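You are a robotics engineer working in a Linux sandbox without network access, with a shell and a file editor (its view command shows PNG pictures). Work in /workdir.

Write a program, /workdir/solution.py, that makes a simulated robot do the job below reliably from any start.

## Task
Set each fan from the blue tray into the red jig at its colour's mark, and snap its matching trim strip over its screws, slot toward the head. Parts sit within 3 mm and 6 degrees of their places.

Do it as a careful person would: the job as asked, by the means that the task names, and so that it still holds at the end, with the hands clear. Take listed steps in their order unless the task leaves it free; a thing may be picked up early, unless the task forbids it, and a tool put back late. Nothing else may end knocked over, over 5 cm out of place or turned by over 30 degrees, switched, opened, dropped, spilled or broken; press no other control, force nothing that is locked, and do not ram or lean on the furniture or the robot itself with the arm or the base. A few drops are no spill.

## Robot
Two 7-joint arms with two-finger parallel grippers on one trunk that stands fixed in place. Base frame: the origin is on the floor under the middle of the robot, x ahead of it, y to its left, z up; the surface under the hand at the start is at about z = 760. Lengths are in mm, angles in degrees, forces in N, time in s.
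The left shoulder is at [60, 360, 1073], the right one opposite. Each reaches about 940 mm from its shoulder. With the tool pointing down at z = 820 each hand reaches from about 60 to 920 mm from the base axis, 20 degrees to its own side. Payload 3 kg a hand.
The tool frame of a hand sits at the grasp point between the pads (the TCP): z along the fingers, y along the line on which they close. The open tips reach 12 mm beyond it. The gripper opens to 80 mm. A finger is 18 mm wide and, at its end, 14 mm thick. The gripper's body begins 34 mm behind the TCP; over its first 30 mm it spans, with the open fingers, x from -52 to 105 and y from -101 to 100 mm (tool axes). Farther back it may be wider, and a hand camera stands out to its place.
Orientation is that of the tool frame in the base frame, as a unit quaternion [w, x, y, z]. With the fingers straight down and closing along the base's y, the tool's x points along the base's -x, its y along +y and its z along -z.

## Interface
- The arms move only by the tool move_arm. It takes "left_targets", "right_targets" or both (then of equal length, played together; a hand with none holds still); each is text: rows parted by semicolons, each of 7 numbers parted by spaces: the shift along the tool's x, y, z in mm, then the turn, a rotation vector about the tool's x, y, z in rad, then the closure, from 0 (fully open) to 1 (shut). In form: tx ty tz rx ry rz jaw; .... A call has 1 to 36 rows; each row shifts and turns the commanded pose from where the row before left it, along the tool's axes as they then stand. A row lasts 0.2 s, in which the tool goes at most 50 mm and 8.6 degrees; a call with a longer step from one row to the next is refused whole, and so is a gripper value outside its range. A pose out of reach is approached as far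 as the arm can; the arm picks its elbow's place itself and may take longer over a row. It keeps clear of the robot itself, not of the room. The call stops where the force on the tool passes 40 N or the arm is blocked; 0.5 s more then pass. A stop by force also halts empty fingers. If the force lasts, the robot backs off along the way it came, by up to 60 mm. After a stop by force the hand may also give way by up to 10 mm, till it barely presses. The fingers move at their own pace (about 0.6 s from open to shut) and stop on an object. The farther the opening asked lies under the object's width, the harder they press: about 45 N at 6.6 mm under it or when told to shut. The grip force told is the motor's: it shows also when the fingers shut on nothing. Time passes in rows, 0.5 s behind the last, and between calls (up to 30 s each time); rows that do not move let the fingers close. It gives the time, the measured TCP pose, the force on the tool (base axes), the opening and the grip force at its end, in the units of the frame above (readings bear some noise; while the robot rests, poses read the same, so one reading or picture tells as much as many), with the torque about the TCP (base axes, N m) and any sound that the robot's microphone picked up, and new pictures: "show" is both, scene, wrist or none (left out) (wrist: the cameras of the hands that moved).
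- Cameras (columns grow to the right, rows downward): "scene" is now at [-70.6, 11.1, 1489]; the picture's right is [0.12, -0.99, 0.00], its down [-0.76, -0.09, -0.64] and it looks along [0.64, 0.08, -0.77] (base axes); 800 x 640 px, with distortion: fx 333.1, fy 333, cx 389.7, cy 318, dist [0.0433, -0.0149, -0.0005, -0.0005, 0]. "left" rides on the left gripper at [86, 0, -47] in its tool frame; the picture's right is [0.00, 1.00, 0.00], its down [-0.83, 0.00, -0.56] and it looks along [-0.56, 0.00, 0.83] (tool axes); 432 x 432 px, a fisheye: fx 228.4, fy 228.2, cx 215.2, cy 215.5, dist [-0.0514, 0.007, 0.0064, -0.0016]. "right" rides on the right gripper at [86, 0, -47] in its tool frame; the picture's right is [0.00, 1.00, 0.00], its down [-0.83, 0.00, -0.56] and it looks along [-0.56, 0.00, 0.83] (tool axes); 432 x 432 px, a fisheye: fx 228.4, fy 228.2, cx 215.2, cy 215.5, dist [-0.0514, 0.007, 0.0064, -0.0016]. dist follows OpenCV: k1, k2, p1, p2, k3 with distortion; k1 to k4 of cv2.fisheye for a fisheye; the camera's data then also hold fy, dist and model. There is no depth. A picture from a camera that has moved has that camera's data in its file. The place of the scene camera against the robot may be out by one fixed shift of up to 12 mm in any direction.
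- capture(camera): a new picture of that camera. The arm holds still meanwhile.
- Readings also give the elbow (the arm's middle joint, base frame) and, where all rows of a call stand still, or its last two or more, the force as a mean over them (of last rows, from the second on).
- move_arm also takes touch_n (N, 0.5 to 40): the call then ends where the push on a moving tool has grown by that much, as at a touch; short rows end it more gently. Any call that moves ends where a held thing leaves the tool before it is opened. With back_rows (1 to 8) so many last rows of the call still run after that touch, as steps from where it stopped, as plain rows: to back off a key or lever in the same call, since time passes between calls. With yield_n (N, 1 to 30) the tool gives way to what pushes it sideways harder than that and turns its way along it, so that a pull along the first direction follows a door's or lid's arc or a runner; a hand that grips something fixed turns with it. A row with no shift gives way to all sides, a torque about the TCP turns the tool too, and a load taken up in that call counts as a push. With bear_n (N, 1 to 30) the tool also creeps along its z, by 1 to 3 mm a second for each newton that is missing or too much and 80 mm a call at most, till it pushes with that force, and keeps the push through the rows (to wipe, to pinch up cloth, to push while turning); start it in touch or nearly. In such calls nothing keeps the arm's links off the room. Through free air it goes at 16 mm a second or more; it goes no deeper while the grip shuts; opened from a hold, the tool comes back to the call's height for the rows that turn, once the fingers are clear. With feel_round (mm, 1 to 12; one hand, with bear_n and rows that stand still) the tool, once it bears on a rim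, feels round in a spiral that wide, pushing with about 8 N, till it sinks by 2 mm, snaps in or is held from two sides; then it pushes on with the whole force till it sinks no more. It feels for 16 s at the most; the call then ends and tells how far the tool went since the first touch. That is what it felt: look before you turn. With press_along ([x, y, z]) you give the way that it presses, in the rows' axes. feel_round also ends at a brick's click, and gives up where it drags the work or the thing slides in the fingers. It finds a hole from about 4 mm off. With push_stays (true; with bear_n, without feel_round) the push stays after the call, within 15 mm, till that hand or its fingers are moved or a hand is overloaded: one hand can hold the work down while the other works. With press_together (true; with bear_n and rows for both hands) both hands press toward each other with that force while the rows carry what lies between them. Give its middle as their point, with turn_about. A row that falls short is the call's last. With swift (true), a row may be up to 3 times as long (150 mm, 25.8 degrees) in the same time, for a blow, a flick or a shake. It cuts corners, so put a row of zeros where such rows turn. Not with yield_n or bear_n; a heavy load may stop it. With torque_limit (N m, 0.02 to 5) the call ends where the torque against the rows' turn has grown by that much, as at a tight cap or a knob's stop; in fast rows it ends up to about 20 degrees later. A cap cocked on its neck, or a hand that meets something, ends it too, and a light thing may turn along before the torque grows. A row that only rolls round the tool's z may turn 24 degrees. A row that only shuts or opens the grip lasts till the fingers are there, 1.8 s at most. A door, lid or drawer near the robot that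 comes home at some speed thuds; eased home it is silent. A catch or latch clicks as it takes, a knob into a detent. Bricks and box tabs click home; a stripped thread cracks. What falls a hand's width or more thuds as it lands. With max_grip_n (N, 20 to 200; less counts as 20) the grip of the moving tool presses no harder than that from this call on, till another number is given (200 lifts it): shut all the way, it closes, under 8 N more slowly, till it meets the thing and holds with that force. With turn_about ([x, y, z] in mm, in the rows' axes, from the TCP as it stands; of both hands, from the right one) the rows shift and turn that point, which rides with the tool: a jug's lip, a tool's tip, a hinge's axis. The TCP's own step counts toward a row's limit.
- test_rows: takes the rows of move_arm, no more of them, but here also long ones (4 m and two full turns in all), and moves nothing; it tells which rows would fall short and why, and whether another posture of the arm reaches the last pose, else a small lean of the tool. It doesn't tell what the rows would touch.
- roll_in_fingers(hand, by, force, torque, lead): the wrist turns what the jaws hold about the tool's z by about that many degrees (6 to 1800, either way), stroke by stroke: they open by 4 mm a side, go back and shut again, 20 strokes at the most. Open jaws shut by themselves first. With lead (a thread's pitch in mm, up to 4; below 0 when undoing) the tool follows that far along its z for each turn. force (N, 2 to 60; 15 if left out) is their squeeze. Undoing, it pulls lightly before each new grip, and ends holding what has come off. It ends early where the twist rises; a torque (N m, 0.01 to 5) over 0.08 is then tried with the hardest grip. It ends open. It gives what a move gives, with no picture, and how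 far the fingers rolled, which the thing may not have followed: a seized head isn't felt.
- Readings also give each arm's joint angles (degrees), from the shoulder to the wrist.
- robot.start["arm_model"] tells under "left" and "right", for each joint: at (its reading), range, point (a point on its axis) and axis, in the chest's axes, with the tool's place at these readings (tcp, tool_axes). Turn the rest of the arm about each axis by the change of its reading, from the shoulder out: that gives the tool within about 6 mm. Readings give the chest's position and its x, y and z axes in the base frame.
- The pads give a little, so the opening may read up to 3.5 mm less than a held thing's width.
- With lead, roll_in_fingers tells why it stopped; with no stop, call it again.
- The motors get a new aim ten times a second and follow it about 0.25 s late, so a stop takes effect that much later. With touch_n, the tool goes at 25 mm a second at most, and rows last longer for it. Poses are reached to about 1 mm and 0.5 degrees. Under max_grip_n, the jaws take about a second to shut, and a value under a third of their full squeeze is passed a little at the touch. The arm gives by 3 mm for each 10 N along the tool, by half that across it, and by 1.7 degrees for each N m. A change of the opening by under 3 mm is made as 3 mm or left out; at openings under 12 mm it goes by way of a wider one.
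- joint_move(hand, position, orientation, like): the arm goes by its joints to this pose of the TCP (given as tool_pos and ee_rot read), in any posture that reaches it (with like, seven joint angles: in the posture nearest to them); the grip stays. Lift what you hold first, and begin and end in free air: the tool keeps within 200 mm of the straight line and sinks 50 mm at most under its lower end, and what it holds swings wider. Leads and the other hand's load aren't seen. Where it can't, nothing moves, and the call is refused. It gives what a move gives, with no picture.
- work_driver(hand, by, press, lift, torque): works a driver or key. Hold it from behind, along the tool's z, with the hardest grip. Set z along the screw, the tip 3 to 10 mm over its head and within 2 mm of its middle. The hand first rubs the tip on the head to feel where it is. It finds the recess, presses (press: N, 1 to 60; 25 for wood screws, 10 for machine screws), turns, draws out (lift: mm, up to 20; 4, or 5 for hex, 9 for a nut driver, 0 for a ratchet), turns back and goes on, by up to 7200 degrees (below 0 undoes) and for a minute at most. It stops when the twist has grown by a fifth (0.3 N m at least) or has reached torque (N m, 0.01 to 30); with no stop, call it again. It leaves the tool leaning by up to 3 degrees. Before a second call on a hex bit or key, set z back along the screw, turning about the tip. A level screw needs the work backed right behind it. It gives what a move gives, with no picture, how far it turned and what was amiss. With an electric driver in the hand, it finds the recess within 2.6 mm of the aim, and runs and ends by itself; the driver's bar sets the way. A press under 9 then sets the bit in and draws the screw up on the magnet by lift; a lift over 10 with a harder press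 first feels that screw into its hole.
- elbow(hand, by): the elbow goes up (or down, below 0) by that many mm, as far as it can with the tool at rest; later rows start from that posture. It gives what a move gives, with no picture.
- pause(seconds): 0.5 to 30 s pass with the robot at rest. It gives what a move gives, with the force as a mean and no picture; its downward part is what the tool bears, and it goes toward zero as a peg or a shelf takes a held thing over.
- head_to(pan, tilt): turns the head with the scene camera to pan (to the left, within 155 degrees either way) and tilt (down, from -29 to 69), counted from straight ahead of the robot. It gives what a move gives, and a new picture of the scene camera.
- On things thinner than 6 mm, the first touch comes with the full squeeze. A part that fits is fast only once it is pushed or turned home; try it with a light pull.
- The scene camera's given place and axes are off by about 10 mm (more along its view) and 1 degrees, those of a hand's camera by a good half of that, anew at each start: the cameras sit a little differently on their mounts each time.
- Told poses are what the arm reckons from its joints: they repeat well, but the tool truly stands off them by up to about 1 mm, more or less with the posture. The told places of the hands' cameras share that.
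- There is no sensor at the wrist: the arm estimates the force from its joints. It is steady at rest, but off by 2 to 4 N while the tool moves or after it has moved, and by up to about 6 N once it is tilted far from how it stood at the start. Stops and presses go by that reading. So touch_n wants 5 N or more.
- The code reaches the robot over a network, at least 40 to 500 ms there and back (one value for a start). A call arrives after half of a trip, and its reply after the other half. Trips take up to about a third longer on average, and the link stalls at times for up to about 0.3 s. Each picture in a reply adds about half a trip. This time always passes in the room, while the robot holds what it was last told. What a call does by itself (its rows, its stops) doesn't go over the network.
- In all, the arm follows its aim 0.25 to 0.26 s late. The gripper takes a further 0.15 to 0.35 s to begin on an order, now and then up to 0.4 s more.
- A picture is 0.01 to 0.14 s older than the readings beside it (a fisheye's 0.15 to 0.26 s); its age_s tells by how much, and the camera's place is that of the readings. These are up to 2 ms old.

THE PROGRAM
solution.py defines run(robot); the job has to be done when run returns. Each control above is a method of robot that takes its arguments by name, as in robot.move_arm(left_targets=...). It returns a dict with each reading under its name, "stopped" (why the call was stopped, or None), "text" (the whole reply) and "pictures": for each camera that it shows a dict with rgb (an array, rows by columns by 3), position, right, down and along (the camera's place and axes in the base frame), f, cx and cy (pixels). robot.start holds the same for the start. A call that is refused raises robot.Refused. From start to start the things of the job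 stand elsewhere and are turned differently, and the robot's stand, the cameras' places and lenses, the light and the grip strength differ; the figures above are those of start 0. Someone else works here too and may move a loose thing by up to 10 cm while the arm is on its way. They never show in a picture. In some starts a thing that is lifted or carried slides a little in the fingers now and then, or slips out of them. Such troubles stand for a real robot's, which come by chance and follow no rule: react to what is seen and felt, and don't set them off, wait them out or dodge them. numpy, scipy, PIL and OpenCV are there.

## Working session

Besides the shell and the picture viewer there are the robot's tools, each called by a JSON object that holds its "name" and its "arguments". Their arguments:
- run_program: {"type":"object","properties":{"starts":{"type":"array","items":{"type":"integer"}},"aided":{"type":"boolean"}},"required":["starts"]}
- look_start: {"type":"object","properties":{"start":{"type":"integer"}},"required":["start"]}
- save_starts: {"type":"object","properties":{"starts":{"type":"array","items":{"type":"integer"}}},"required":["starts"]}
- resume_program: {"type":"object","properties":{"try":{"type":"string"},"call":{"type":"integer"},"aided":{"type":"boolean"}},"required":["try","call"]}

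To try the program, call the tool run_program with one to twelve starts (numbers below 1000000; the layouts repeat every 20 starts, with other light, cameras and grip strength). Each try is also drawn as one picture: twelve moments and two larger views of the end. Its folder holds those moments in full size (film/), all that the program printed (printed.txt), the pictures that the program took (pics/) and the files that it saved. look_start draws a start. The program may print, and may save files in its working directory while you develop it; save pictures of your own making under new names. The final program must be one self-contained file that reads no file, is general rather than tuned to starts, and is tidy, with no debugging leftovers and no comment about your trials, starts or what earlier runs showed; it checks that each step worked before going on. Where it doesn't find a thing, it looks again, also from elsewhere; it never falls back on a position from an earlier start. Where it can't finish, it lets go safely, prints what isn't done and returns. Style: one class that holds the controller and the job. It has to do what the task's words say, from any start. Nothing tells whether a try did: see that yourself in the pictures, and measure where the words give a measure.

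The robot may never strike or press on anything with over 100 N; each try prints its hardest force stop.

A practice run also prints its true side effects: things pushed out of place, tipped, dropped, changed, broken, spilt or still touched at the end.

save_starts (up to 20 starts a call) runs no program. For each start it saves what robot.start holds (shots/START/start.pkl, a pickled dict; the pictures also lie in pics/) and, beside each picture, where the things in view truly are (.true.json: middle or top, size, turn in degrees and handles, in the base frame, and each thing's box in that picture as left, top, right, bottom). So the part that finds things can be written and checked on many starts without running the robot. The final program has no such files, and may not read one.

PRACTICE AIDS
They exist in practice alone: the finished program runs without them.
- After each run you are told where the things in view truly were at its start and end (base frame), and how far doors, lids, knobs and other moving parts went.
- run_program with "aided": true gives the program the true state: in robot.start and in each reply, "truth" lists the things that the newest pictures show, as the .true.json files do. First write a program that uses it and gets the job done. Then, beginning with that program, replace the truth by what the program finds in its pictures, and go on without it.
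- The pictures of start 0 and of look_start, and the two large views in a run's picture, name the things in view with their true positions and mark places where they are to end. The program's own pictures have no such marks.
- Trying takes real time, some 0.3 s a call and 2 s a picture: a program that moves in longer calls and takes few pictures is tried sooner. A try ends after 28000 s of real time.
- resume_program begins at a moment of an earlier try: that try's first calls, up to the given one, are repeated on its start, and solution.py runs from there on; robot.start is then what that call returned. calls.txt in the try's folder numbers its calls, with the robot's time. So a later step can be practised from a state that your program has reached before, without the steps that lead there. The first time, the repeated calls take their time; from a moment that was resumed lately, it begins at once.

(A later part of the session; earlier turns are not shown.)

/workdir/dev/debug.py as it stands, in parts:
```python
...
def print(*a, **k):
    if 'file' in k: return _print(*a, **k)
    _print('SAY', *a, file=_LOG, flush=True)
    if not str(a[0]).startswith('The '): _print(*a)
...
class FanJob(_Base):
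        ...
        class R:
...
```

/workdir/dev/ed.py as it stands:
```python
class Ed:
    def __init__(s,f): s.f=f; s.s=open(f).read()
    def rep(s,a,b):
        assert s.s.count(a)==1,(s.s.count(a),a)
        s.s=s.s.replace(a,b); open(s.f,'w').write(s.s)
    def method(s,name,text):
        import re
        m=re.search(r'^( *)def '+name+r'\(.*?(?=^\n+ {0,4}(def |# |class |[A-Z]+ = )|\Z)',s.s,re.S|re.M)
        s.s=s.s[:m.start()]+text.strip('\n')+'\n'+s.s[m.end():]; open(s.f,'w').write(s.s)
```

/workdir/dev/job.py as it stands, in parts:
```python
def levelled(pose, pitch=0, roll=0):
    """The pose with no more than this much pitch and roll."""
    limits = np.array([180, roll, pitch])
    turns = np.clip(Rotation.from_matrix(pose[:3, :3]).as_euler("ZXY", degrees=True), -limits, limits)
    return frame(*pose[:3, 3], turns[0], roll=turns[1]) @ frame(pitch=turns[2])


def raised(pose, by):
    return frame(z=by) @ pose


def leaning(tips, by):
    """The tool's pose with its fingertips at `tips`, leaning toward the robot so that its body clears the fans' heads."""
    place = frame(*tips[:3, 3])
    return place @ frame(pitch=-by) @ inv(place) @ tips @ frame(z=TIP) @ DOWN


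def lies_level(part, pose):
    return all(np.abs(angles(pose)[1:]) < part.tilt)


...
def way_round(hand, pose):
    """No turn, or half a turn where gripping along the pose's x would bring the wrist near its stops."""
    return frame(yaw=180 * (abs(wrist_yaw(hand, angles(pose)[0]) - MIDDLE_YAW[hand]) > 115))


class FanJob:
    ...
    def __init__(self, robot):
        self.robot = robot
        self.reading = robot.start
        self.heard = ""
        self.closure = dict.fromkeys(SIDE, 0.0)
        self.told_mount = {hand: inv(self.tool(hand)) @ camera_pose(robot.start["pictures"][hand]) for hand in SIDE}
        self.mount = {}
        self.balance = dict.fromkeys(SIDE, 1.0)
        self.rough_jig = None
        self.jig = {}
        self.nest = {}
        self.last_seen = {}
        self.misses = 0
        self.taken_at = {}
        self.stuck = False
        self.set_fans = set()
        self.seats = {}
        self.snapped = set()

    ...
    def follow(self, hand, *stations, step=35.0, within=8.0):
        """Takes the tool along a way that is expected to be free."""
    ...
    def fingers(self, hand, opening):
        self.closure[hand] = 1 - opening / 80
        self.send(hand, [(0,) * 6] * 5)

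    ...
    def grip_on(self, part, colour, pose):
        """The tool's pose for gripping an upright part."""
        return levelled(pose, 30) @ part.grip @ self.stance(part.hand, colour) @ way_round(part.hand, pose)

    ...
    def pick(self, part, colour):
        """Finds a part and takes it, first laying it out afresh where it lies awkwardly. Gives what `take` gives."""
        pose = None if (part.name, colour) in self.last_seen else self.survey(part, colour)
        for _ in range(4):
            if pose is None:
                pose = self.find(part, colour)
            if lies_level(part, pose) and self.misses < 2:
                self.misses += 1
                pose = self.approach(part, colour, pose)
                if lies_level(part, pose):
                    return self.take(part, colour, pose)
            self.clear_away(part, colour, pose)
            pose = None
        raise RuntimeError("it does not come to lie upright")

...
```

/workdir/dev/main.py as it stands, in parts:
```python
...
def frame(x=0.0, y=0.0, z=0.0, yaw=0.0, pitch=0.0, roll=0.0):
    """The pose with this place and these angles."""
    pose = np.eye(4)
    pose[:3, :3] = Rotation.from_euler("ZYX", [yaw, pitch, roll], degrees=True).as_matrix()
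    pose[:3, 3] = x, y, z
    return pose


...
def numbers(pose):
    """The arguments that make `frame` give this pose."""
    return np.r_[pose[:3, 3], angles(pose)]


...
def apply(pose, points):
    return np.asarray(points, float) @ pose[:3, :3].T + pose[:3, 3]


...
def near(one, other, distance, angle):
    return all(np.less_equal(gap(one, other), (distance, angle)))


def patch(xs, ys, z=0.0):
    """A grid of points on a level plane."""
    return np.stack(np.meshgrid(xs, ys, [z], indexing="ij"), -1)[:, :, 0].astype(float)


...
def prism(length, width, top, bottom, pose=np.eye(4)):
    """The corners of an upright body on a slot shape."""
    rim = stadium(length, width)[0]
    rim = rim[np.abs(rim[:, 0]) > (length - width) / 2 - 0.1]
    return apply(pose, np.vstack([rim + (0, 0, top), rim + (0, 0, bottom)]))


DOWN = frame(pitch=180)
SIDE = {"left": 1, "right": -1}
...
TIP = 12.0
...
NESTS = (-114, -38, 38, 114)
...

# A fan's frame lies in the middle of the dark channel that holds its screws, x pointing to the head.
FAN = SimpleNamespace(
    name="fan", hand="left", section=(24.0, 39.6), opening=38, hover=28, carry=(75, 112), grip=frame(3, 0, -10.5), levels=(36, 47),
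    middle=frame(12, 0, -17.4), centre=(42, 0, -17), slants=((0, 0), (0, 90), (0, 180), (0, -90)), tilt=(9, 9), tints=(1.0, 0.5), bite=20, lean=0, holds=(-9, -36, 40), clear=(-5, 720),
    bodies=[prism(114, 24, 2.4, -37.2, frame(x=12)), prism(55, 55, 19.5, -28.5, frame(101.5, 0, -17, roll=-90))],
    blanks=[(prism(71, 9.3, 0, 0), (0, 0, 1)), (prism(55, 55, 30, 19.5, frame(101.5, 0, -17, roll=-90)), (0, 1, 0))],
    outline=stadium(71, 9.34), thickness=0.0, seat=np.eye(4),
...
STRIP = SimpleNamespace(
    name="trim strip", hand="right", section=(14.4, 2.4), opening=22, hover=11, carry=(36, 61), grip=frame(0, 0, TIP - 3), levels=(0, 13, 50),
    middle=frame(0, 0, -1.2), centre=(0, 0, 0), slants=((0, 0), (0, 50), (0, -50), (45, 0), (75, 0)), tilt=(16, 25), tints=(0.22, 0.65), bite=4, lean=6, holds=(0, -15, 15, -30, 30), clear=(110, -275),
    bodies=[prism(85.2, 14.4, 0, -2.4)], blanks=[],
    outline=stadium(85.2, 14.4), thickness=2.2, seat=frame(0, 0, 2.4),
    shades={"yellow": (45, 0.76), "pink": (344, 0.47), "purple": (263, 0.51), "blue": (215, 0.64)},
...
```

View /workdir/view/sheet.png

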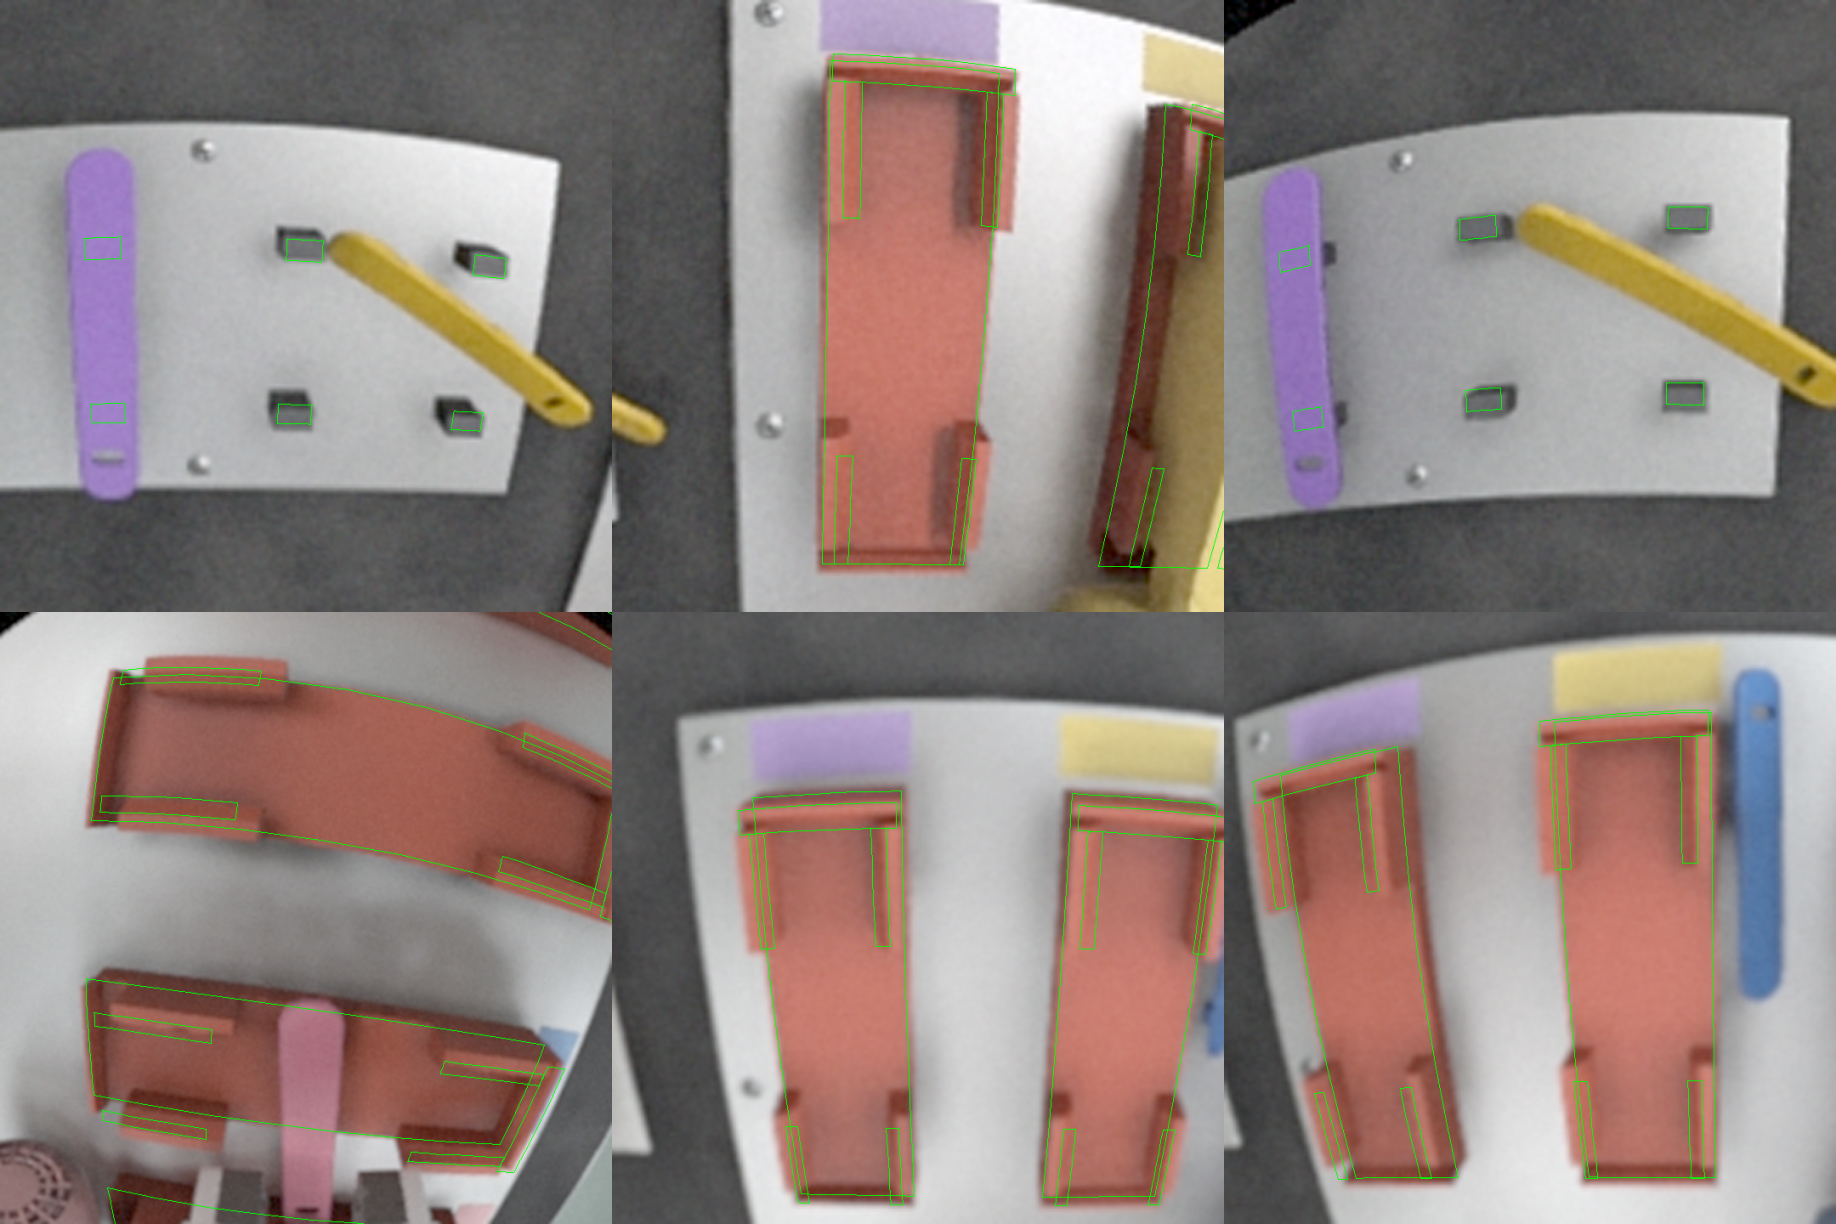

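```bash
cd /workdir/dev; python - <<'E'
from ed import *
m=Ed('main.py')
m.rep("bite=4, lean=6, holds=(0, -15, 15, -30, 30),","bite=4, leans=(0, 3, 6, 9), holds=sorted(range(-33, 34, 3), key=abs),")
m.rep("bite=20, lean=0,","bite=20, leans=(0,),")
m.rep('''# A fan's frame lies''','''# What stands in the fingers' way, as boxes (x0, x1, y0, y1, top): the table, the plates, the strips' posts and the nests.
FIXTURES = ([(-999, 999, -999, 999, -7), (-99, 99, -153, 153, 0), (-55, 40, -363, -187, -2.5)]
            + [(x - 3, x + 3, y - 4.5, y + 4.5, 11) for x in (-28, 12) for y in (-209, -253, -297, -341)]
            + [box for y in NESTS for box in ((-78, 46, y - 18, y + 18, 10), (-78, -72, y - 18, y + 18, 24))]
            + [(x, x + 31, y + side - 4, y + side + 4, 24) for y in NESTS for x in (-72, 3) for side in (-16, 16)])
SET_FAN = np.array([(-71, 50, -12, 12, 50), (48, 103, -30, 30, 52), (57, 94, -30, 30, 60)])

# A fan's frame lies''')
j=Ed('job.py')
j.rep('''def lies_level(''','''def underside(opening):
    """Points on the fingertips, the knuckles and the gripper's body, in the tool's frame."""
    faces = (patch(np.linspace(-10, 10, 6), opening / 2 + np.linspace(0, 15, 5), TIP),
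             patch((-10, 0, 10), [opening / 2 + 22], -10), patch(range(-52, 106, 13), range(0, 102, 20), -34))
    half = np.vstack([face.reshape(-1, 3) for face in faces])
    return np.vstack([half, half * (1, -1, 1)])


def lies_level(''')
j.method('grab','''
    def headroom(self, hand, poses, points):
        """For each pose, how far points that ride on it stay above the fixtures and the set fans."""
        fans = [SET_FAN + np.multiply((0, 0, 1, 1, 0), self.nest[colour]) for colour in self.set_fans]
        x0, x1, y0, y1, top = np.vstack([FIXTURES, *fans]).T
        x, y, z = np.moveaxis([apply(inv(self.jig[hand]) @ pose, points) for pose in poses], 2, 0)[..., None]
        return np.min(z - top, (1, 2), where=(x0 < x) & (x < x1) & (y0 < y) & (y < y1), initial=99)

    def grips(self, part, lying, opening, height):
        """Poses for gripping a part, each after its merit, the best first; `lying` is its middle, with z about upward."""
        slant = inv(frame(*lying[:3, 3])) @ levelled(lying, 25, 25 * (part is FAN)) @ way_round(part.hand, levelled(lying))
        choices = [(along, lean) for along in part.holds for lean in part.leans]
        poses = [leaning(frame(*apply(lying, (along, 0, 0))) @ slant @ frame(z=height / 2 - part.bite), lean) for along, lean in choices]
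        rooms = self.headroom(part.hand, poses, underside(opening))
        merits = np.minimum(rooms, 0) - np.abs(choices) @ (0.02, 0.05)
        return [(merits[k], raised(poses[k], max(-rooms[k], 0))) for k in np.argsort(-merits)]

    def grab(self, part, lying, width, height):
        """Grips a part where the fingers have room, and tells whether it did."""
        hand, opening = part.hand, width + part.opening - part.section[0]
        self.closure[hand] = 1 - opening / 80
        tried = []
        for merit, grip in self.grips(part, lying, opening, height):
            if merit < -1 - part.bite / 2 or any(near(grip, other, 12, 90) for other in tried):
                continue
            tried.append(grip)
            self.go(hand, grip @ frame(z=-60))
            self.lower(hand, grip)
            if near(self.tool(hand), grip, 1 + part.bite / 2, 5):
                self.fingers(hand, 0)
                self.taken_at[hand] = self.tool(hand)
                if self.reading[f"{hand}_gripper_width"] > width - 6:
                    return True
                self.fingers(hand, opening)
            self.follow(hand, grip @ frame(z=-60))
        return False
''')
j.method('nudge','''
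    def nudge(self, lying):
        """Draws a strip along under the shut fingertips, which presses it level, to where it is easier to grip."""
        hand, lying, plans = STRIP.hand, levelled(lying, 30), []
        for _ in range(150):
            shift = self.rng.uniform((8, -12, 0, -30), (30, 12, 0, 30)) * self.rng.choice((-1, 1))
            way = [levelled(lying) @ frame(*share * shift) @ inv(levelled(lying)) for share in np.linspace(0, 1, 5)]
            spot = levelled(lying @ frame(self.rng.uniform(-20, 20), 0, 1.2)) @ frame(yaw=self.rng.choice((0, 90)))
            spot, lean = spot @ way_round(hand, spot), self.rng.choice(STRIP.leans)
            tools, strips = [leaning(step @ spot, lean) for step in way], [step @ lying for step in way]
            blocked = min(self.headroom(hand, tools, underside(0)).min(), self.headroom(hand, strips, prism(81, 10, 3, 3)).min(), 0)
            if (inv(self.jig[hand]) @ strips[-1])[0, 3] > -85:
                merit = self.grips(STRIP, strips[-1], STRIP.opening, STRIP.section[1])[0][0] if blocked > -2 else -99
                plans.append((merit + blocked - np.abs(shift) @ (0.01, 0.05, 0, 0.02), tools))
        tools = max(plans, key=lambda plan: plan[0])[1]
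        self.closure[hand] = 1.0
        self.go(hand, raised(tools[0], 50))
        self.lower(hand, raised(tools[0], -12), 7)
        self.move(hand, raised(tools[-1], (self.tool(hand) - tools[0])[2, 3]), step=1.5, bear_n=8, touch_n=20)
        self.lift(hand, 50)
''')
j.rep("        self.stuck = False\n        self.set_fans","        self.stuck = False\n        self.rng = np.random.default_rng(0)\n        self.set_fans")
j.rep('''            if lies_level(part, pose) and self.misses < 2:
''','''            room = self.headroom(part.hand, [self.grip_on(part, colour, pose)], underside(part.opening))[0]
            if lies_level(part, pose) and room > -2 and self.misses < 2:
''')
E
cat > t_plan.py <<'E'
from main import *
exec(open('job.py').read())
import time
np.set_printoptions(precision=1,suppress=True,linewidth=200)
class J(FanJob):
    def __init__(s):
        s.jig={h:frame(500,0,767) for h in SIDE};s.nest=dict(zip(("purple","yellow","blue","pink"),NESTS));s.set_fans={'pink','blue','yellow'};s.rng=np.random.default_rng(0);s.closure={};s.log=[]
    def go(s,h,p): pass
    def lower(s,h,p,f): s.t=raised(p,12);s.log.append(s.t)
    def tool(s,h): return s.t
    def move(s,h,p,**k): s.log.append(p)
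    def lift(s,*a): pass
j=J();R=lambda p:numbers(inv(j.jig['right'])@p)
for six in [(-13,-88,13,122,0,5),(-10,-83,7,4,0,0),(-47,-9,6,181,1,40),(-25,-13,12,142,11,9),(-5,-212,5,52,0,3),(-56,0,3,165,0,0),(-17,-19,15,98,4,0),(-15,-208,5,90,0,0),(-8,-209,5,60,0,43),(-14,-19,45,-90,-87,0),(-25,-38,51.2,0,0,0),(110,-275,0,90,0,0),(20,0,7,0,0,0),(10,-76,7,10,0,0)]:
    lying=j.jig['right']@frame(*six)@STRIP.middle;print(six)
    for k in range(4):
        m,g=j.grips(STRIP,lying,22,2.4)[0]
        if m>-3 and abs(lying[2,1])<0.42: print('   grip',round(m,1),R(g@DOWN));break
        t=time.time();j.nudge(lying);a,b=j.log[-2:];a0,b0=levelled(a@frame(z=TIP)@DOWN),levelled(b@frame(z=TIP)@DOWN)
        lying=b0@inv(a0)@levelled(lying,30);print('   nudge',round(m,1),R(a@DOWN),'->',R(lying),round(time.time()-t,1))
E
python t_plan.py
```

```text
(-13, -88, 13, 122, 0, 5)
   grip -2.3 [-18.5 -80.4  23.  122.    1.6  -2.5]
(-10, -83, 7, 4, 0, 0)
   nudge -7.2 [-25.6 -84.   19.   94.    0.2  -3. ] -> [  4.1 -88.2   5.8 -12.5  -0.    0. ] 0.3
   nudge -8.1 [-12.6 -84.7  19.  -12.5  -2.9   0.6] -> [-10.  -81.4   5.8   7.7  -0.    0. ] 0.3
   nudge -7.4 [-16.6 -82.1  18.9  97.7   0.8  -5.9] -> [-38.7 -79.9   5.8   0.2  -0.    0. ] 0.3
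   nudge -24.8 [-37.9 -79.9  18.9  90.2   0.   -6. ] -> [-59.6 -80.4   5.8   9.5  -0.    0. ] 0.6
(-47, -9, 6, 181, 1, 40)
   nudge -47.6 [-40.5  -9.8  18.4  90.2  -0.    0. ] -> [ -72.8  -16.6    5.1 -169.7    1.3    0. ] 0.3
   grip -0.7 [-100.2  -21.4   13.6   10.3   -4.3   -0.5]
(-25, -13, 12, 142, 11, 9)
   nudge -38.2 [-38.9  -2.7  20.7 140.1   4.6  -3.8] -> [-36.   -9.5  10.8 148.3  11.1   0. ] 0.3
   nudge -38.1 [-45.3  -4.6  22.1 148.1   5.1  -3.2] -> [-47.1  -0.3  10.8 147.9  11.1   0. ] 0.3
   nudge -38.1 [-35.8  -7.8  26.8 147.8   2.5  -1.6] -> [-56.2   4.9  10.8 149.3  11.1   0. ] 0.3
   nudge -38.1 [-46.3  -1.   26.3  59.3  -0.    0. ] -> [-75.9   4.8  10.8 177.3  11.1   0. ] 0.3
(-5, -212, 5, 52, 0, 3)
   grip -0.5 [ -21.7 -233.2   13.    52.    -0.     0. ]
(-56, 0, 3, 165, 0, 0)
   nudge -24.5 [-59.2   0.4  14.9  75.2  -2.3  -8.7] -> [-81.1   8.    1.8 164.3  -0.    0. ] 0.4
   grip -1.0 [-109.    15.3   10.9  164.1    8.7   -2.5]
(-17, -19, 15, 98, 4, 0)
   grip -2.4 [-21.4  -0.7  23.2  97.3   5.2  -8.9]
(-15, -208, 5, 90, 0, 0)
   grip -0.3 [ -15. -193.   13.   90.   -0.    0.]
(-8, -209, 5, 60, 0, 43)
   nudge -0.5 [  -6.7 -201.9   17.2  149.7    7.8   -4.5] -> [   6.  -187.     4.1   57.5   -0.     0. ] 0.5
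   grip 0.0 [   6.  -187.    13.3   57.5   -0.     0. ]
(-14, -19, 45, -90, -87, 0)
   grip -0.1 [-14.  -16.6  59.3  90.   25.   -0. ]
(-25, -38, 51.2, 0, 0, 0)
   grip -2.8 [-25. -38.  62.   0.  -0.   0.]
(110, -275, 0, 90, 0, 0)
   grip 0.0 [ 110. -275.    8.   90.   -0.    0.]
(20, 0, 7, 0, 0, 0)
   nudge -25.0 [-0.4  0.  19.  90.  -0.  -3. ] -> [-5.5  3.2  5.8  8.7 -0.   0. ] 0.3
   nudge -47.0 [-14.3   1.9  19.    8.7  -0.    0. ] -> [-16.5  -2.    5.8 -10.2  -0.    0. ] 0.3
   nudge -47.0 [-23.4  -0.8  19.  -10.2  -0.    0. ] -> [ 6.7  2.   5.8 -2.4 -0.   0. ] 0.4
   nudge -47.0 [-10.1   2.6  18.9  -2.4  -6.    0.3] -> [-17.3   1.4   5.8  -3.1  -0.    0. ] 0.3
(10, -76, 7, 10, 0, 0)
   nudge -25.2 [  7.4 -76.3  19.   10.   -3.   -0.5] -> [-10.9 -80.    5.8  17.1  -0.    0. ] 0.3
   nudge -7.4 [-17.8 -81.9  19.   17.1  -2.9  -0.9] -> [-22.7 -82.5   5.8  23.7  -0.    0. ] 0.3
   nudge -7.1 [-13.1 -78.   19.   23.8  -2.7  -1.2] -> [-32.3 -87.1   5.8  17.5  -0.    0. ] 0.3
   nudge -7.0 [-22.8 -83.7  18.9 107.5   1.8  -5.7] -> [-17.  -82.2   5.8  16.7  -0.    0. ] 0.3
```

```bash
cd /workdir/dev; ls; wc -l main.py job.py; cat build.sh; cat main.py
```

```text
ba.py
ba0.pkl
ba_fan.py
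ba_jig.py
ba_strip.py
base.py
build.sh
cfg.py
collect.py
core.py
debug.py
dg.py
drops.py
ed.py
ev.py
exp1.py
exp_flip.py
exp_strip.py
exp_tip.py
explore1.py
explore2.py
explore3.py
job.py
job_v1.py
job_v2.py
job_v3.py
landed.py
main.py
main_v1.py
main_v2.py
main_v3.py
q.py
sheet.py
show.py
st.py
state.py
t_a.py
t_b.py
t_bare.py
t_box.py
t_cal.py
t_col.py
t_col2.py
t_det.py
t_dim.py
t_loc.py
t_mask.py
t_nest.py
t_plan.py
t_res.py
t_sat.py
t_shape.py
t_slide.py
t_st.py
t_up.py
t_up2.py
t_x.py
t_y.py
t_y2.py
t_y3.py
t_zoom.py
vis.py
  403 main.py
  607 job.py
 1010 total
#!/bin/sh
cd /workdir/dev; cat main.py job.py "$@" > ../solution.py; python -c "import ast;ast.parse(open('../solution.py').read())"
"""Sets each fan into the jig at its colour's mark and snaps its trim strip on.

The left hand carries the fans, the right hand the strips. Each hand first calibrates its camera on the
jig's plate; parts are then placed by fitting their outlines to its pictures. Lengths are in mm, angles in
degrees, and poses are 4 x 4 matrices in the base frame.
"""
from contextlib import suppress
from types import SimpleNamespace

import cv2
import numpy as np
from numpy.linalg import inv, norm
from scipy.ndimage import gaussian_filter1d
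from scipy.spatial.transform import Rotation


def frame(x=0.0, y=0.0, z=0.0, yaw=0.0, pitch=0.0, roll=0.0):
    """The pose with this place and these angles."""
    pose = np.eye(4)
    pose[:3, :3] = Rotation.from_euler("ZYX", [yaw, pitch, roll], degrees=True).as_matrix()
    pose[:3, 3] = x, y, z
    return pose


def angles(pose):
    """Yaw, pitch and roll of a pose."""
    return np.degrees([np.arctan2(pose[1, 0], pose[0, 0]), np.arcsin(np.clip(-pose[2, 0], -1, 1)),
                       np.arctan2(pose[2, 1], pose[2, 2])])


def numbers(pose):
    """The arguments that make `frame` give this pose."""
    return np.r_[pose[:3, 3], angles(pose)]


def twist(six):
    """The pose made by a shift and a rotation vector."""
    pose = np.eye(4)
    pose[:3, :3] = cv2.Rodrigues(np.radians(six[3:6]))[0]
    pose[:3, 3] = six[:3]
    return pose


def apply(pose, points):
    return np.asarray(points, float) @ pose[:3, :3].T + pose[:3, 3]


def gap(one, other):
    """The distance and the angle between two poses."""
    between = inv(one) @ other
    return norm(between[:3, 3]), np.degrees(Rotation.from_matrix(between[:3, :3]).magnitude())


def near(one, other, distance, angle):
    return all(np.less_equal(gap(one, other), (distance, angle)))


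def patch(xs, ys, z=0.0):
    """A grid of points on a level plane."""
    return np.stack(np.meshgrid(xs, ys, [z], indexing="ij"), -1)[:, :, 0].astype(float)


def stadium(length, width):
    """Points and outward normals round a slot shape with round ends."""
    straight, radius = (length - width) / 2, width / 2
    along = np.linspace(-straight, straight, int(straight / 1.25) + 1)
    arc = np.linspace(-np.pi / 2, np.pi / 2, 13)[1:-1]
    side = np.tile([0.0, 1.0, 0.0], (len(along), 1))
    end = np.stack([np.cos(arc), np.sin(arc), 0 * arc], 1)
    spine = np.outer(np.r_[along, along, [straight] * len(arc), [-straight] * len(arc)], [1, 0, 0])
    normals = np.vstack([side, -side, end, -end])
    return spine + radius * normals, normals


def rectangle(length, width):
    """Points and outward normals round a rectangle."""
    xs, ys = (np.arange(1.5 - size / 2, size / 2 - 1, 3) for size in (length, width))
    rows = [(x, way * width / 2, 0, 0, way, 0) for way in (-1, 1) for x in xs]
    rows += [(way * length / 2, y, 0, way, 0, 0) for way in (-1, 1) for y in ys]
    return np.hsplit(np.array(rows, float), 2)


def prism(length, width, top, bottom, pose=np.eye(4)):
    """The corners of an upright body on a slot shape."""
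    rim = stadium(length, width)[0]
    rim = rim[np.abs(rim[:, 0]) > (length - width) / 2 - 0.1]
    return apply(pose, np.vstack([rim + (0, 0, top), rim + (0, 0, bottom)]))


DOWN = frame(pitch=180)
SIDE = {"left": 1, "right": -1}
OTHER = {"left": "right", "right": "left"}
SHOULDER = {"left": (60, 360), "right": (60, -360)}
MIDDLE_YAW = {"left": -50, "right": 50}
TIP = 12.0
COLOURS = ("yellow", "pink", "purple", "blue")

# The jig's frame lies in the middle of its plate's top face, x pointing away from the marks.
# A pattern lists boxes (x0, x1, y0, y1): first those that have the thing's colour, then those that have not.
NESTS = (-114, -38, 38, 114)
HOME = frame(-26.3, 0, 47.3)
LANE = -16.0
MAT_DEPTH = 170.0
JIG = SimpleNamespace(
    level=767.0, outline=rectangle(198, 306), shade=(7, 0.62),
    pattern=([(-72, 40, y - 14, y + 14) for y in NESTS],
             [(-72, 40, y - 8, y + 8) for y in (-152, -76, 0, 76, 152)] + [(-104, -88, -130, 130), (58, 76, -130, 130)]))

# What stands in the fingers' way, as boxes (x0, x1, y0, y1, top): the table, the plates, the strips' posts and the nests.
FIXTURES = ([(-999, 999, -999, 999, -7), (-99, 99, -153, 153, 0), (-55, 40, -363, -187, -2.5)]
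            + [(x - 3, x + 3, y - 4.5, y + 4.5, 11) for x in (-28, 12) for y in (-209, -253, -297, -341)]
            + [box for y in NESTS for box in ((-78, 46, y - 18, y + 18, 10), (-78, -72, y - 18, y + 18, 24))]
            + [(x, x + 31, y + side - 4, y + side + 4, 24) for y in NESTS for x in (-72, 3) for side in (-16, 16)])
SET_FAN = np.array([(-71, 50, -12, 12, 50), (48, 103, -30, 30, 52), (57, 94, -30, 30, 60)])

# A fan's frame lies in the middle of the dark channel that holds its screws, x pointing to the head.
FAN = SimpleNamespace(
    name="fan", hand="left", section=(24.0, 39.6), opening=38, hover=28, carry=(75, 112), grip=frame(3, 0, -10.5), levels=(36, 47),
    middle=frame(12, 0, -17.4), centre=(42, 0, -17), slants=((0, 0), (0, 90), (0, 180), (0, -90)), tilt=(9, 9), tints=(1.0, 0.5), bite=20, leans=(0,), holds=(-9, -36, 40), clear=(-5, 720),
    bodies=[prism(114, 24, 2.4, -37.2, frame(x=12)), prism(55, 55, 19.5, -28.5, frame(101.5, 0, -17, roll=-90))],
    blanks=[(prism(71, 9.3, 0, 0), (0, 0, 1)), (prism(55, 55, 30, 19.5, frame(101.5, 0, -17, roll=-90)), (0, 1, 0))],
    outline=stadium(71, 9.34), thickness=0.0, seat=np.eye(4),
    shades={"yellow": (47, 0.54), "pink": (355, 0.23), "purple": (264, 0.32), "blue": (208, 0.34)},
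    pattern=([(x, x + 32, y - 2.2, y + 2.2) for x in (-32, 0) for y in (-8.5, 8.5)] + [(-44, -39, -4, 4), (40, 48, -5, 5)],
             [(-33, -12, -3, 3), (-12, 12, -3, 3), (12, 33, -3, 3)]))

# A strip's frame lies in the middle of its top face, x pointing to the slot.
STRIP = SimpleNamespace(
    name="trim strip", hand="right", section=(14.4, 2.4), opening=22, hover=11, carry=(36, 61), grip=frame(0, 0, TIP - 3), levels=(0, 13, 50),
    middle=frame(0, 0, -1.2), centre=(0, 0, 0), slants=((0, 0), (0, 50), (0, -50), (45, 0), (75, 0)), tilt=(16, 25), tints=(0.22, 0.65), bite=4, leans=(0, 3, 6, 9), holds=sorted(range(-33, 34, 3), key=abs), clear=(110, -275),
    bodies=[prism(85.2, 14.4, 0, -2.4)], blanks=[],
    outline=stadium(85.2, 14.4), thickness=2.2, seat=frame(0, 0, 2.4),
    shades={"yellow": (45, 0.76), "pink": (344, 0.47), "purple": (263, 0.51), "blue": (215, 0.64)},
    pattern=([(-38, -14, -5, 5), (-14, 14, -5, 5), (14, 38, -5, 5)],
             [(-36, 36, -15, -10), (-36, 36, 10, 15), (-54, -47, -5, 5), (47, 54, -5, 5)]))


def camera_pose(picture):
    pose = frame(*picture["position"])
    pose[:3, :3] = Rotation.from_matrix(np.stack([picture[axis] for axis in ("right", "down", "along")], 1)).as_matrix()
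    return pose


def make_view(picture, pose, balance=1.0):
    """A picture with its camera's pose and lens."""
    rgb = (picture["rgb"] * balance).astype(np.float32)
    return SimpleNamespace(rgb=rgb, hsv=cv2.cvtColor(cv2.GaussianBlur(rgb, (0, 0), 0.7), cv2.COLOR_RGB2HSV), pose=pose,
                           fisheye=picture["model"] == "fisheye", dist=picture["dist"],
                           focal=np.array([picture["f"], picture["fy"]]), centre=np.array([picture["cx"], picture["cy"]]))


def pixels(view, points):
    """Where points, given in the camera's frame, lie in its picture."""
    x, y, z = np.moveaxis(points, -1, 0)
    k = view.dist
    if view.fisheye:
        radius = np.maximum(np.hypot(x, y), 1e-9)
        off_axis = np.minimum(np.arctan2(radius, z), 1.3)
        square = off_axis ** 2
        scale = off_axis * (1 + square * (k[0] + square * (k[1] + square * (k[2] + square * k[3])))) / radius
        x, y = x * scale, y * scale
    else:
        x, y = x / np.maximum(z, 1e-3), y / np.maximum(z, 1e-3)
        square = np.minimum(x * x + y * y, 3.0)
        scale = 1 + square * (k[0] + square * (k[1] + square * k[4]))
        x, y = (x * scale + 2 * k[2] * x * y + k[3] * (square + 2 * x * x),
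                y * scale + 2 * k[3] * x * y + k[2] * (square + 2 * y * y))
    return np.stack([x, y], -1) * view.focal + view.centre


def sample(image, spots):
    """The image's values at these pixel positions; zero outside it."""
    spots = np.clip(spots, -9, 9999).astype(np.float32)
    if spots.ndim == 2:
        return cv2.remap(image, spots[None], None, cv2.INTER_LINEAR)[0]
    return cv2.remap(image, spots, None, cv2.INTER_LINEAR)


def values_at(view, image, pose, points):
    """The image's values at points that are given in the frame `pose`."""
    return sample(image, pixels(view, apply(inv(view.pose) @ pose, points)))


def colour_at(view, pose, points):
    return np.median(values_at(view, view.rgb, pose, points), (0, 1))


def likeness(view, shade, tints=(0.65, 0.65)):
    """How much each pixel is like a shade (hue, saturation), from 0 to 1; `tints` is how much paler and deeper it may be."""
    hue, saturation, value = np.moveaxis(view.hsv, -1, 0)
    off_hue = ((hue - shade[0] + 180) % 360 - 180) / 20
    deeper = np.log(np.maximum(saturation, 0.01) / shade[1])
    off_saturation = deeper / np.where(deeper < 0, *tints)
    return (np.exp(-off_hue ** 4 - off_saturation ** 4) * np.clip(value / 20 - 1, 0, 1)).astype(np.float32)


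def in_sight(view, past_fingers):
    """The part of a hand's picture that shows the room, with or without the band that the fingers stand in."""
    rows, columns = np.indices(view.rgb.shape[:2]) / len(view.rgb) - 0.5
    clear = (rows < 0.39) if past_fingers else (rows < 0.135) | ((np.abs(columns) > 0.255) & (rows < 0.26))
    return (clear & (np.hypot(rows, columns) < 0.527)).astype(np.float32)


def search(view, image, pattern, centre, radius, step, yaws):
    """The score and the pose of the best match of a pattern on the level plane round `centre`."""
    ticks = np.arange(-radius, radius + 1e-6, step)
    grid = patch(ticks, ticks)
    plan = values_at(view, image, frame(*centre), grid)
    middle = radius / step

    def mean_over(turned, box):
        x0, x1, y0, y1 = np.array(box) / step
        blurred = cv2.blur(turned, (int(y1 - y0) | 1, int(x1 - x0) | 1))
        return np.roll(blurred, (-round((x0 + x1) / 2), -round((y0 + y1) / 2)), (0, 1))

    matches = []
    for yaw in yaws:
        turned = cv2.warpAffine(plan, cv2.getRotationMatrix2D((middle, middle), -yaw, 1), plan.shape)
        inside, outside = (np.array([mean_over(turned, box) for box in boxes]) for boxes in pattern)
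        score = (inside.min(0) + inside.mean(0) - outside.max(0) - outside.mean(0)) / 2
        best = np.unravel_index(np.argmax(score), score.shape)
        matches.append((float(score[best]), yaw, best))
    score, yaw, best = max(matches)
    return score, frame(*centre, yaw) @ frame(*grid[best])


def facing(view, pose, outline):
    """How squarely the wall under each point of an outline faces the camera, as a cosine."""
    points, normals = outline
    rays = (inv(pose) @ view.pose)[:3, 3] - points
    return np.sum(rays * normals, 1) / norm(rays, axis=1)


def plate_edge(view, pose):
    """The outline of the jig's plate, bright on the table, where nothing coloured touches it."""
    _, saturation, value = np.moveaxis(view.hsv, -1, 0)
    coloured = cv2.dilate(((saturation > 0.3) & (saturation * value > 22)).astype(np.float32), np.ones((7, 7)))
    sharp = facing(view, pose, JIG.outline) < 0.1
    return SimpleNamespace(view=view, image=view.rgb.mean(2), clear=in_sight(view, False) * (1 - coloured),
                           points=JIG.outline[0][sharp], normals=JIG.outline[1][sharp], contrast=6)


def part_edge(view, pose, part, colour):
    """The outline of a fan's dark channel, or that of a strip's deep colour."""
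    phases = np.radians([0, 120, 240]) - np.radians(part.shades[colour][0])
    along, across = (view.rgb @ wave(phases).astype(np.float32) for wave in (np.cos, np.sin))
    depth = along - np.maximum(np.abs(across) - 0.2 * np.abs(along), 0)
    points, normals = part.outline
    lowered = np.outer(facing(view, pose, part.outline) > 0, [0, 0, part.thickness])
    return SimpleNamespace(view=view, image=-(view.rgb.mean(2) + 2 * depth) if part is FAN else np.maximum(depth, 0),
                           clear=in_sight(view, True), points=points - lowered, normals=normals, contrast=2.5)


def trace(edge, to_camera, reach):
    """Looks along the normals of an outline for the places where the edge's image falls off."""
    spots = pixels(edge.view, apply(to_camera, edge.points))
    along = pixels(edge.view, apply(to_camera, edge.points + 0.2 * np.cross([0, 0, 1], edge.normals))) - spots
    along /= np.maximum(norm(along, axis=1, keepdims=True), 1e-9)
    across = along[:, ::-1] * [1, -1]
    outward = pixels(edge.view, apply(to_camera, edge.points + 0.2 * edge.normals)) - spots
    across *= np.sign(np.sum(outward * across, 1, keepdims=True))
    steps = np.arange(-reach - 2, reach + 2.1, 0.5)
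    lines = spots[:, None] + steps[:, None] * across[:, None]
    profile = np.mean([sample(edge.image, lines + side * along[:, None]) for side in (-1.2, 0, 1.2)], 0)
    slope = -2 * gaussian_filter1d(profile, 1.3, axis=1, order=1)
    height = profile - profile.min(1, keepdims=True)
    crests = (slope > np.roll(slope, 1, 1)) & (slope >= np.roll(slope, -1, 1)) & (slope > edge.contrast)
    peak = np.argmax((crests * slope * height ** 2)[:, 4:-4], 1) + 4
    before, top, after = (slope[np.arange(len(peak)), peak + k] for k in (-1, 0, 1))
    crest = crests[np.arange(len(peak)), peak]
    offset = steps[peak] + 0.25 * (before - after) / np.minimum(before - 2 * top + after, -1e-6)
    found = spots + np.where(crest, offset, 0)[:, None] * across
    seen = sample(edge.clear, found) > 0.99
    good = seen & crest
    return edge.points[good], found[good], across[good], int(seen.sum())


def fit_edges(edges, place, spread, reaches):
    """Fits outlines to pictures, looking ever fewer pixels (`reaches`) to their sides.

    place(unknowns) gives each edge's model-to-camera pose, and spread is how far each unknown may be off zero.
    Blur may swell an outline by a fraction of a pixel, which is fitted too.
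    Returns the unknowns, the number of outline points that agree, and the number of those in sight.
    """
    spread = np.r_[spread, 0.3]
    scaled = np.zeros(len(spread))
    for reach in reaches:
        traces = [trace(edge, pose, reach) for edge, pose in zip(edges, place((scaled * spread)[:-1]))]

        def misses(guess):
            *unknowns, swell = guess * spread
            return np.concatenate([np.sum((pixels(edge.view, apply(pose, points)) - found) * across, 1) + swell
                                   for edge, pose, (points, found, across, _) in zip(edges, place(unknowns), traces)])

        miss = misses(scaled)
        slopes = np.stack([(misses(scaled + 0.01 * unit) - miss) / 0.01 for unit in np.eye(len(scaled))], 1)
        noise = 0.2 * reach
        step = np.zeros(len(scaled))
        for softness in (4, 2, 1, 1, 1):
            weight = 1 / (noise ** 2 * (1 + ((miss + slopes @ step) / (softness * noise)) ** 2))
            normal = slopes.T @ (weight[:, None] * slopes) + np.eye(len(scaled))
            step = -np.linalg.solve(normal, slopes.T @ (weight * miss) + scaled)
        scaled += step
    return (scaled * spread)[:-1], int(np.sum(np.abs(misses(scaled)) < 0.8)), sum(seen for *_, seen in traces)


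def measure(views, part, colour, guess, spread, reaches=(8, 5, 3, 2, 2)):
    """A part's pose fitted to views from a guess, and the share of its outline that agrees with them."""
    edges = [part_edge(view, guess, part, colour) for view in views]
    change, agreeing, _ = fit_edges(edges, lambda six: [inv(view.pose) @ guess @ twist(six) for view in views], spread, reaches)
    return guess @ twist(change), agreeing / (len(views) * len(part.outline[0]))


def headed(view, part, colour, pose):
    """The pose or its reverse, whichever points with its x to the fan's head or to the strip's slot."""
    ways = (pose, pose @ frame(yaw=180))
    if part is FAN:
        image = likeness(view, FAN.shades[colour])
        places = (patch(range(50, 62, 2), range(-5, 6, 2), 2), patch(range(85, 110, 4), range(-18, 19, 4), 8))
        ahead, behind = (sum(values_at(view, image, way, points).mean() for points in places) for way in ways)
    else:
        slots = (values_at(view, view.rgb, way, patch(np.arange(26, 36.1, 0.5), range(-2, 3))).mean(1) for way in ways)
        ahead, behind = (np.abs(slot - np.linspace(slot[0], slot[-1], len(slot))).sum(1).max() for slot in slots)
    return ways[int(behind > ahead)]


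def rolled(part, pose, by):
    """A part's pose, rolled about its length."""
    return pose @ part.middle @ frame(roll=by) @ inv(part.middle)


def shows_clips(view, pose):
    """Whether a strip shows the clips of its underside, which darken its middle against its edges."""
    bright = values_at(view, view.rgb.mean(2), pose, patch(np.arange(-24, 24.1, 0.5), (-5.5, 5.5, -1.5, 0, 1.5)))
    return gaussian_filter1d(bright[:, 2:].mean(1) / (bright[:, :2].min(1) + 1), 2).min() < 0.8


def detect(view, part, colour, centre, radius, heights):
    """The pose of a part that lies upright round `centre` at about one of these heights, or None."""
    image = likeness(view, part.shades[colour])
    standing_out = view.rgb.mean(2) + 1 if part is FAN else view.hsv[..., 1] + 0.01
    image *= (standing_out / cv2.dilate(standing_out, np.ones((11, 11)))) ** 2
    matches = [search(view, image, part.pattern, (*centre[:2], height), radius + 60, 1.5, range(-88, 92, 4)) for height in heights]
    fits = [measure([view], part, colour, guess, (4, 4, 8, 1, 3, 4), (4, 3, 2, 2)) for score, guess in matches if score > 0.25]
    pose, share = max(fits, key=lambda fit: fit[1], default=(None, 0))
    return headed(view, part, colour, pose) if share > 0.6 else None


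def locate(views, part, colour, centre, radius, heights):
    """The pose of a part that may lie any way round, found by its silhouettes, and how well they agree, up to 1."""
    ticks = np.linspace(-radius - 130, radius + 130, 300)
    step, grid = ticks[1] - ticks[0], patch(ticks, ticks) + centre
    plans = [values_at(view, (2 * likeness(view, part.shades[colour], part.tints) - 1) * in_sight(view, False), np.eye(4), grid)
             for view in views]
    pieces = [(corners, None) for corners in part.bodies] + part.blanks
    drawn = np.zeros(grid.shape[:2], np.uint8)

    def agreement(sixes):
        turns = Rotation.from_euler("ZYX", sixes[:, 3:], degrees=True).as_matrix().transpose(0, 2, 1)
        gained, covered = np.zeros((2, len(sixes)))
        for view, plan in zip(views, plans):
            eye, shapes = view.pose[:3, 3], []
            for corners, outward in pieces:
                rays = (corners - part.middle[:3, 3]) @ turns + sixes[:, None, :3] - eye
                spots = eye + rays * (centre[2] - eye[2]) / np.minimum(rays[..., 2:], -20) - grid[0, 0]
                shown = np.ones(len(sixes)) if outward is None else np.sum(rays[:, 0] * (outward @ turns), 1) < 0
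                shapes.append((np.int32(spots[..., 1::-1] * 16 / step), shown, int(outward is None)))
            for k in range(len(sixes)):
                drawn[:] = 0
                for spots, shown, ink in shapes:
                    if shown[k]:
                        cv2.fillConvexPoly(drawn, cv2.convexHull(spots[k]), ink, shift=4)
                area = cv2.countNonZero(drawn)
                gained[k] += area * cv2.mean(plan, drawn)[0]
                covered[k] += area
        return np.c_[sixes, gained, gained / (covered + 1)]

    rng = np.random.default_rng(0)
    eye, finds = views[0].pose[:3, 3], []
    likely = grid[(cv2.erode(plans[0], np.ones((3, 3))) > 0.3) & (norm(grid - centre, axis=2) < radius)]
    for pitch, roll in part.slants if len(likely) else ():
        rays = rng.choice(likely, 1000) - eye
        places = eye + rays * (rng.uniform(*heights, (1000, 1)) - eye[2]) / rays[:, 2:]
        tried = agreement(np.c_[places, rng.uniform(-1, 1, (1000, 3)) * (180, 15, 15) + (0, pitch, roll)])
        for size in np.geomspace(1, 0.04, 18):
            best = tried[np.argsort(-tried[:, 6])[:int(20 * size) + 2]]
            changes = size * rng.normal(0, (10, 10, 10, 10, 10, 20), (90, 6)) * (rng.random((90, 6)) < 0.5)
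            tried = np.vstack([best, agreement(rng.choice(best, 90)[:, :6] + changes)])
        finds.append(tried[np.argmax(tried[:, 6])])
    *six, _, share = max(finds, key=lambda find: find[6], default=np.zeros(8))
    return frame(*six) @ inv(part.middle), share


def identify(views, part, colour, centre, radius, heights):
    """The pose of a part that lies round `centre`, or None. A fan whose channel is hidden is placed by its silhouettes."""
    located, share = locate(views, part, colour, centre, radius, (heights[0] - 40, heights[-1] + 35))
    located = rolled(part, located, 180 * (part is STRIP and located[2, 2] < 0))
    guesses = [located] + [detect(view, part, colour, centre, radius, heights) for view in views]
    fits = [measure(views, part, colour, guess, (5, 5, 5, 15, 6, 4), (10, 6, 4, 3, 2, 2)) for guess in guesses if guess is not None]
    pose, agreeing = max(fits, key=lambda fit: fit[1])
    if agreeing > 0.5:
        return headed(views[-1], part, colour, pose)
    return located if part is FAN and share > 0.5 else None
```

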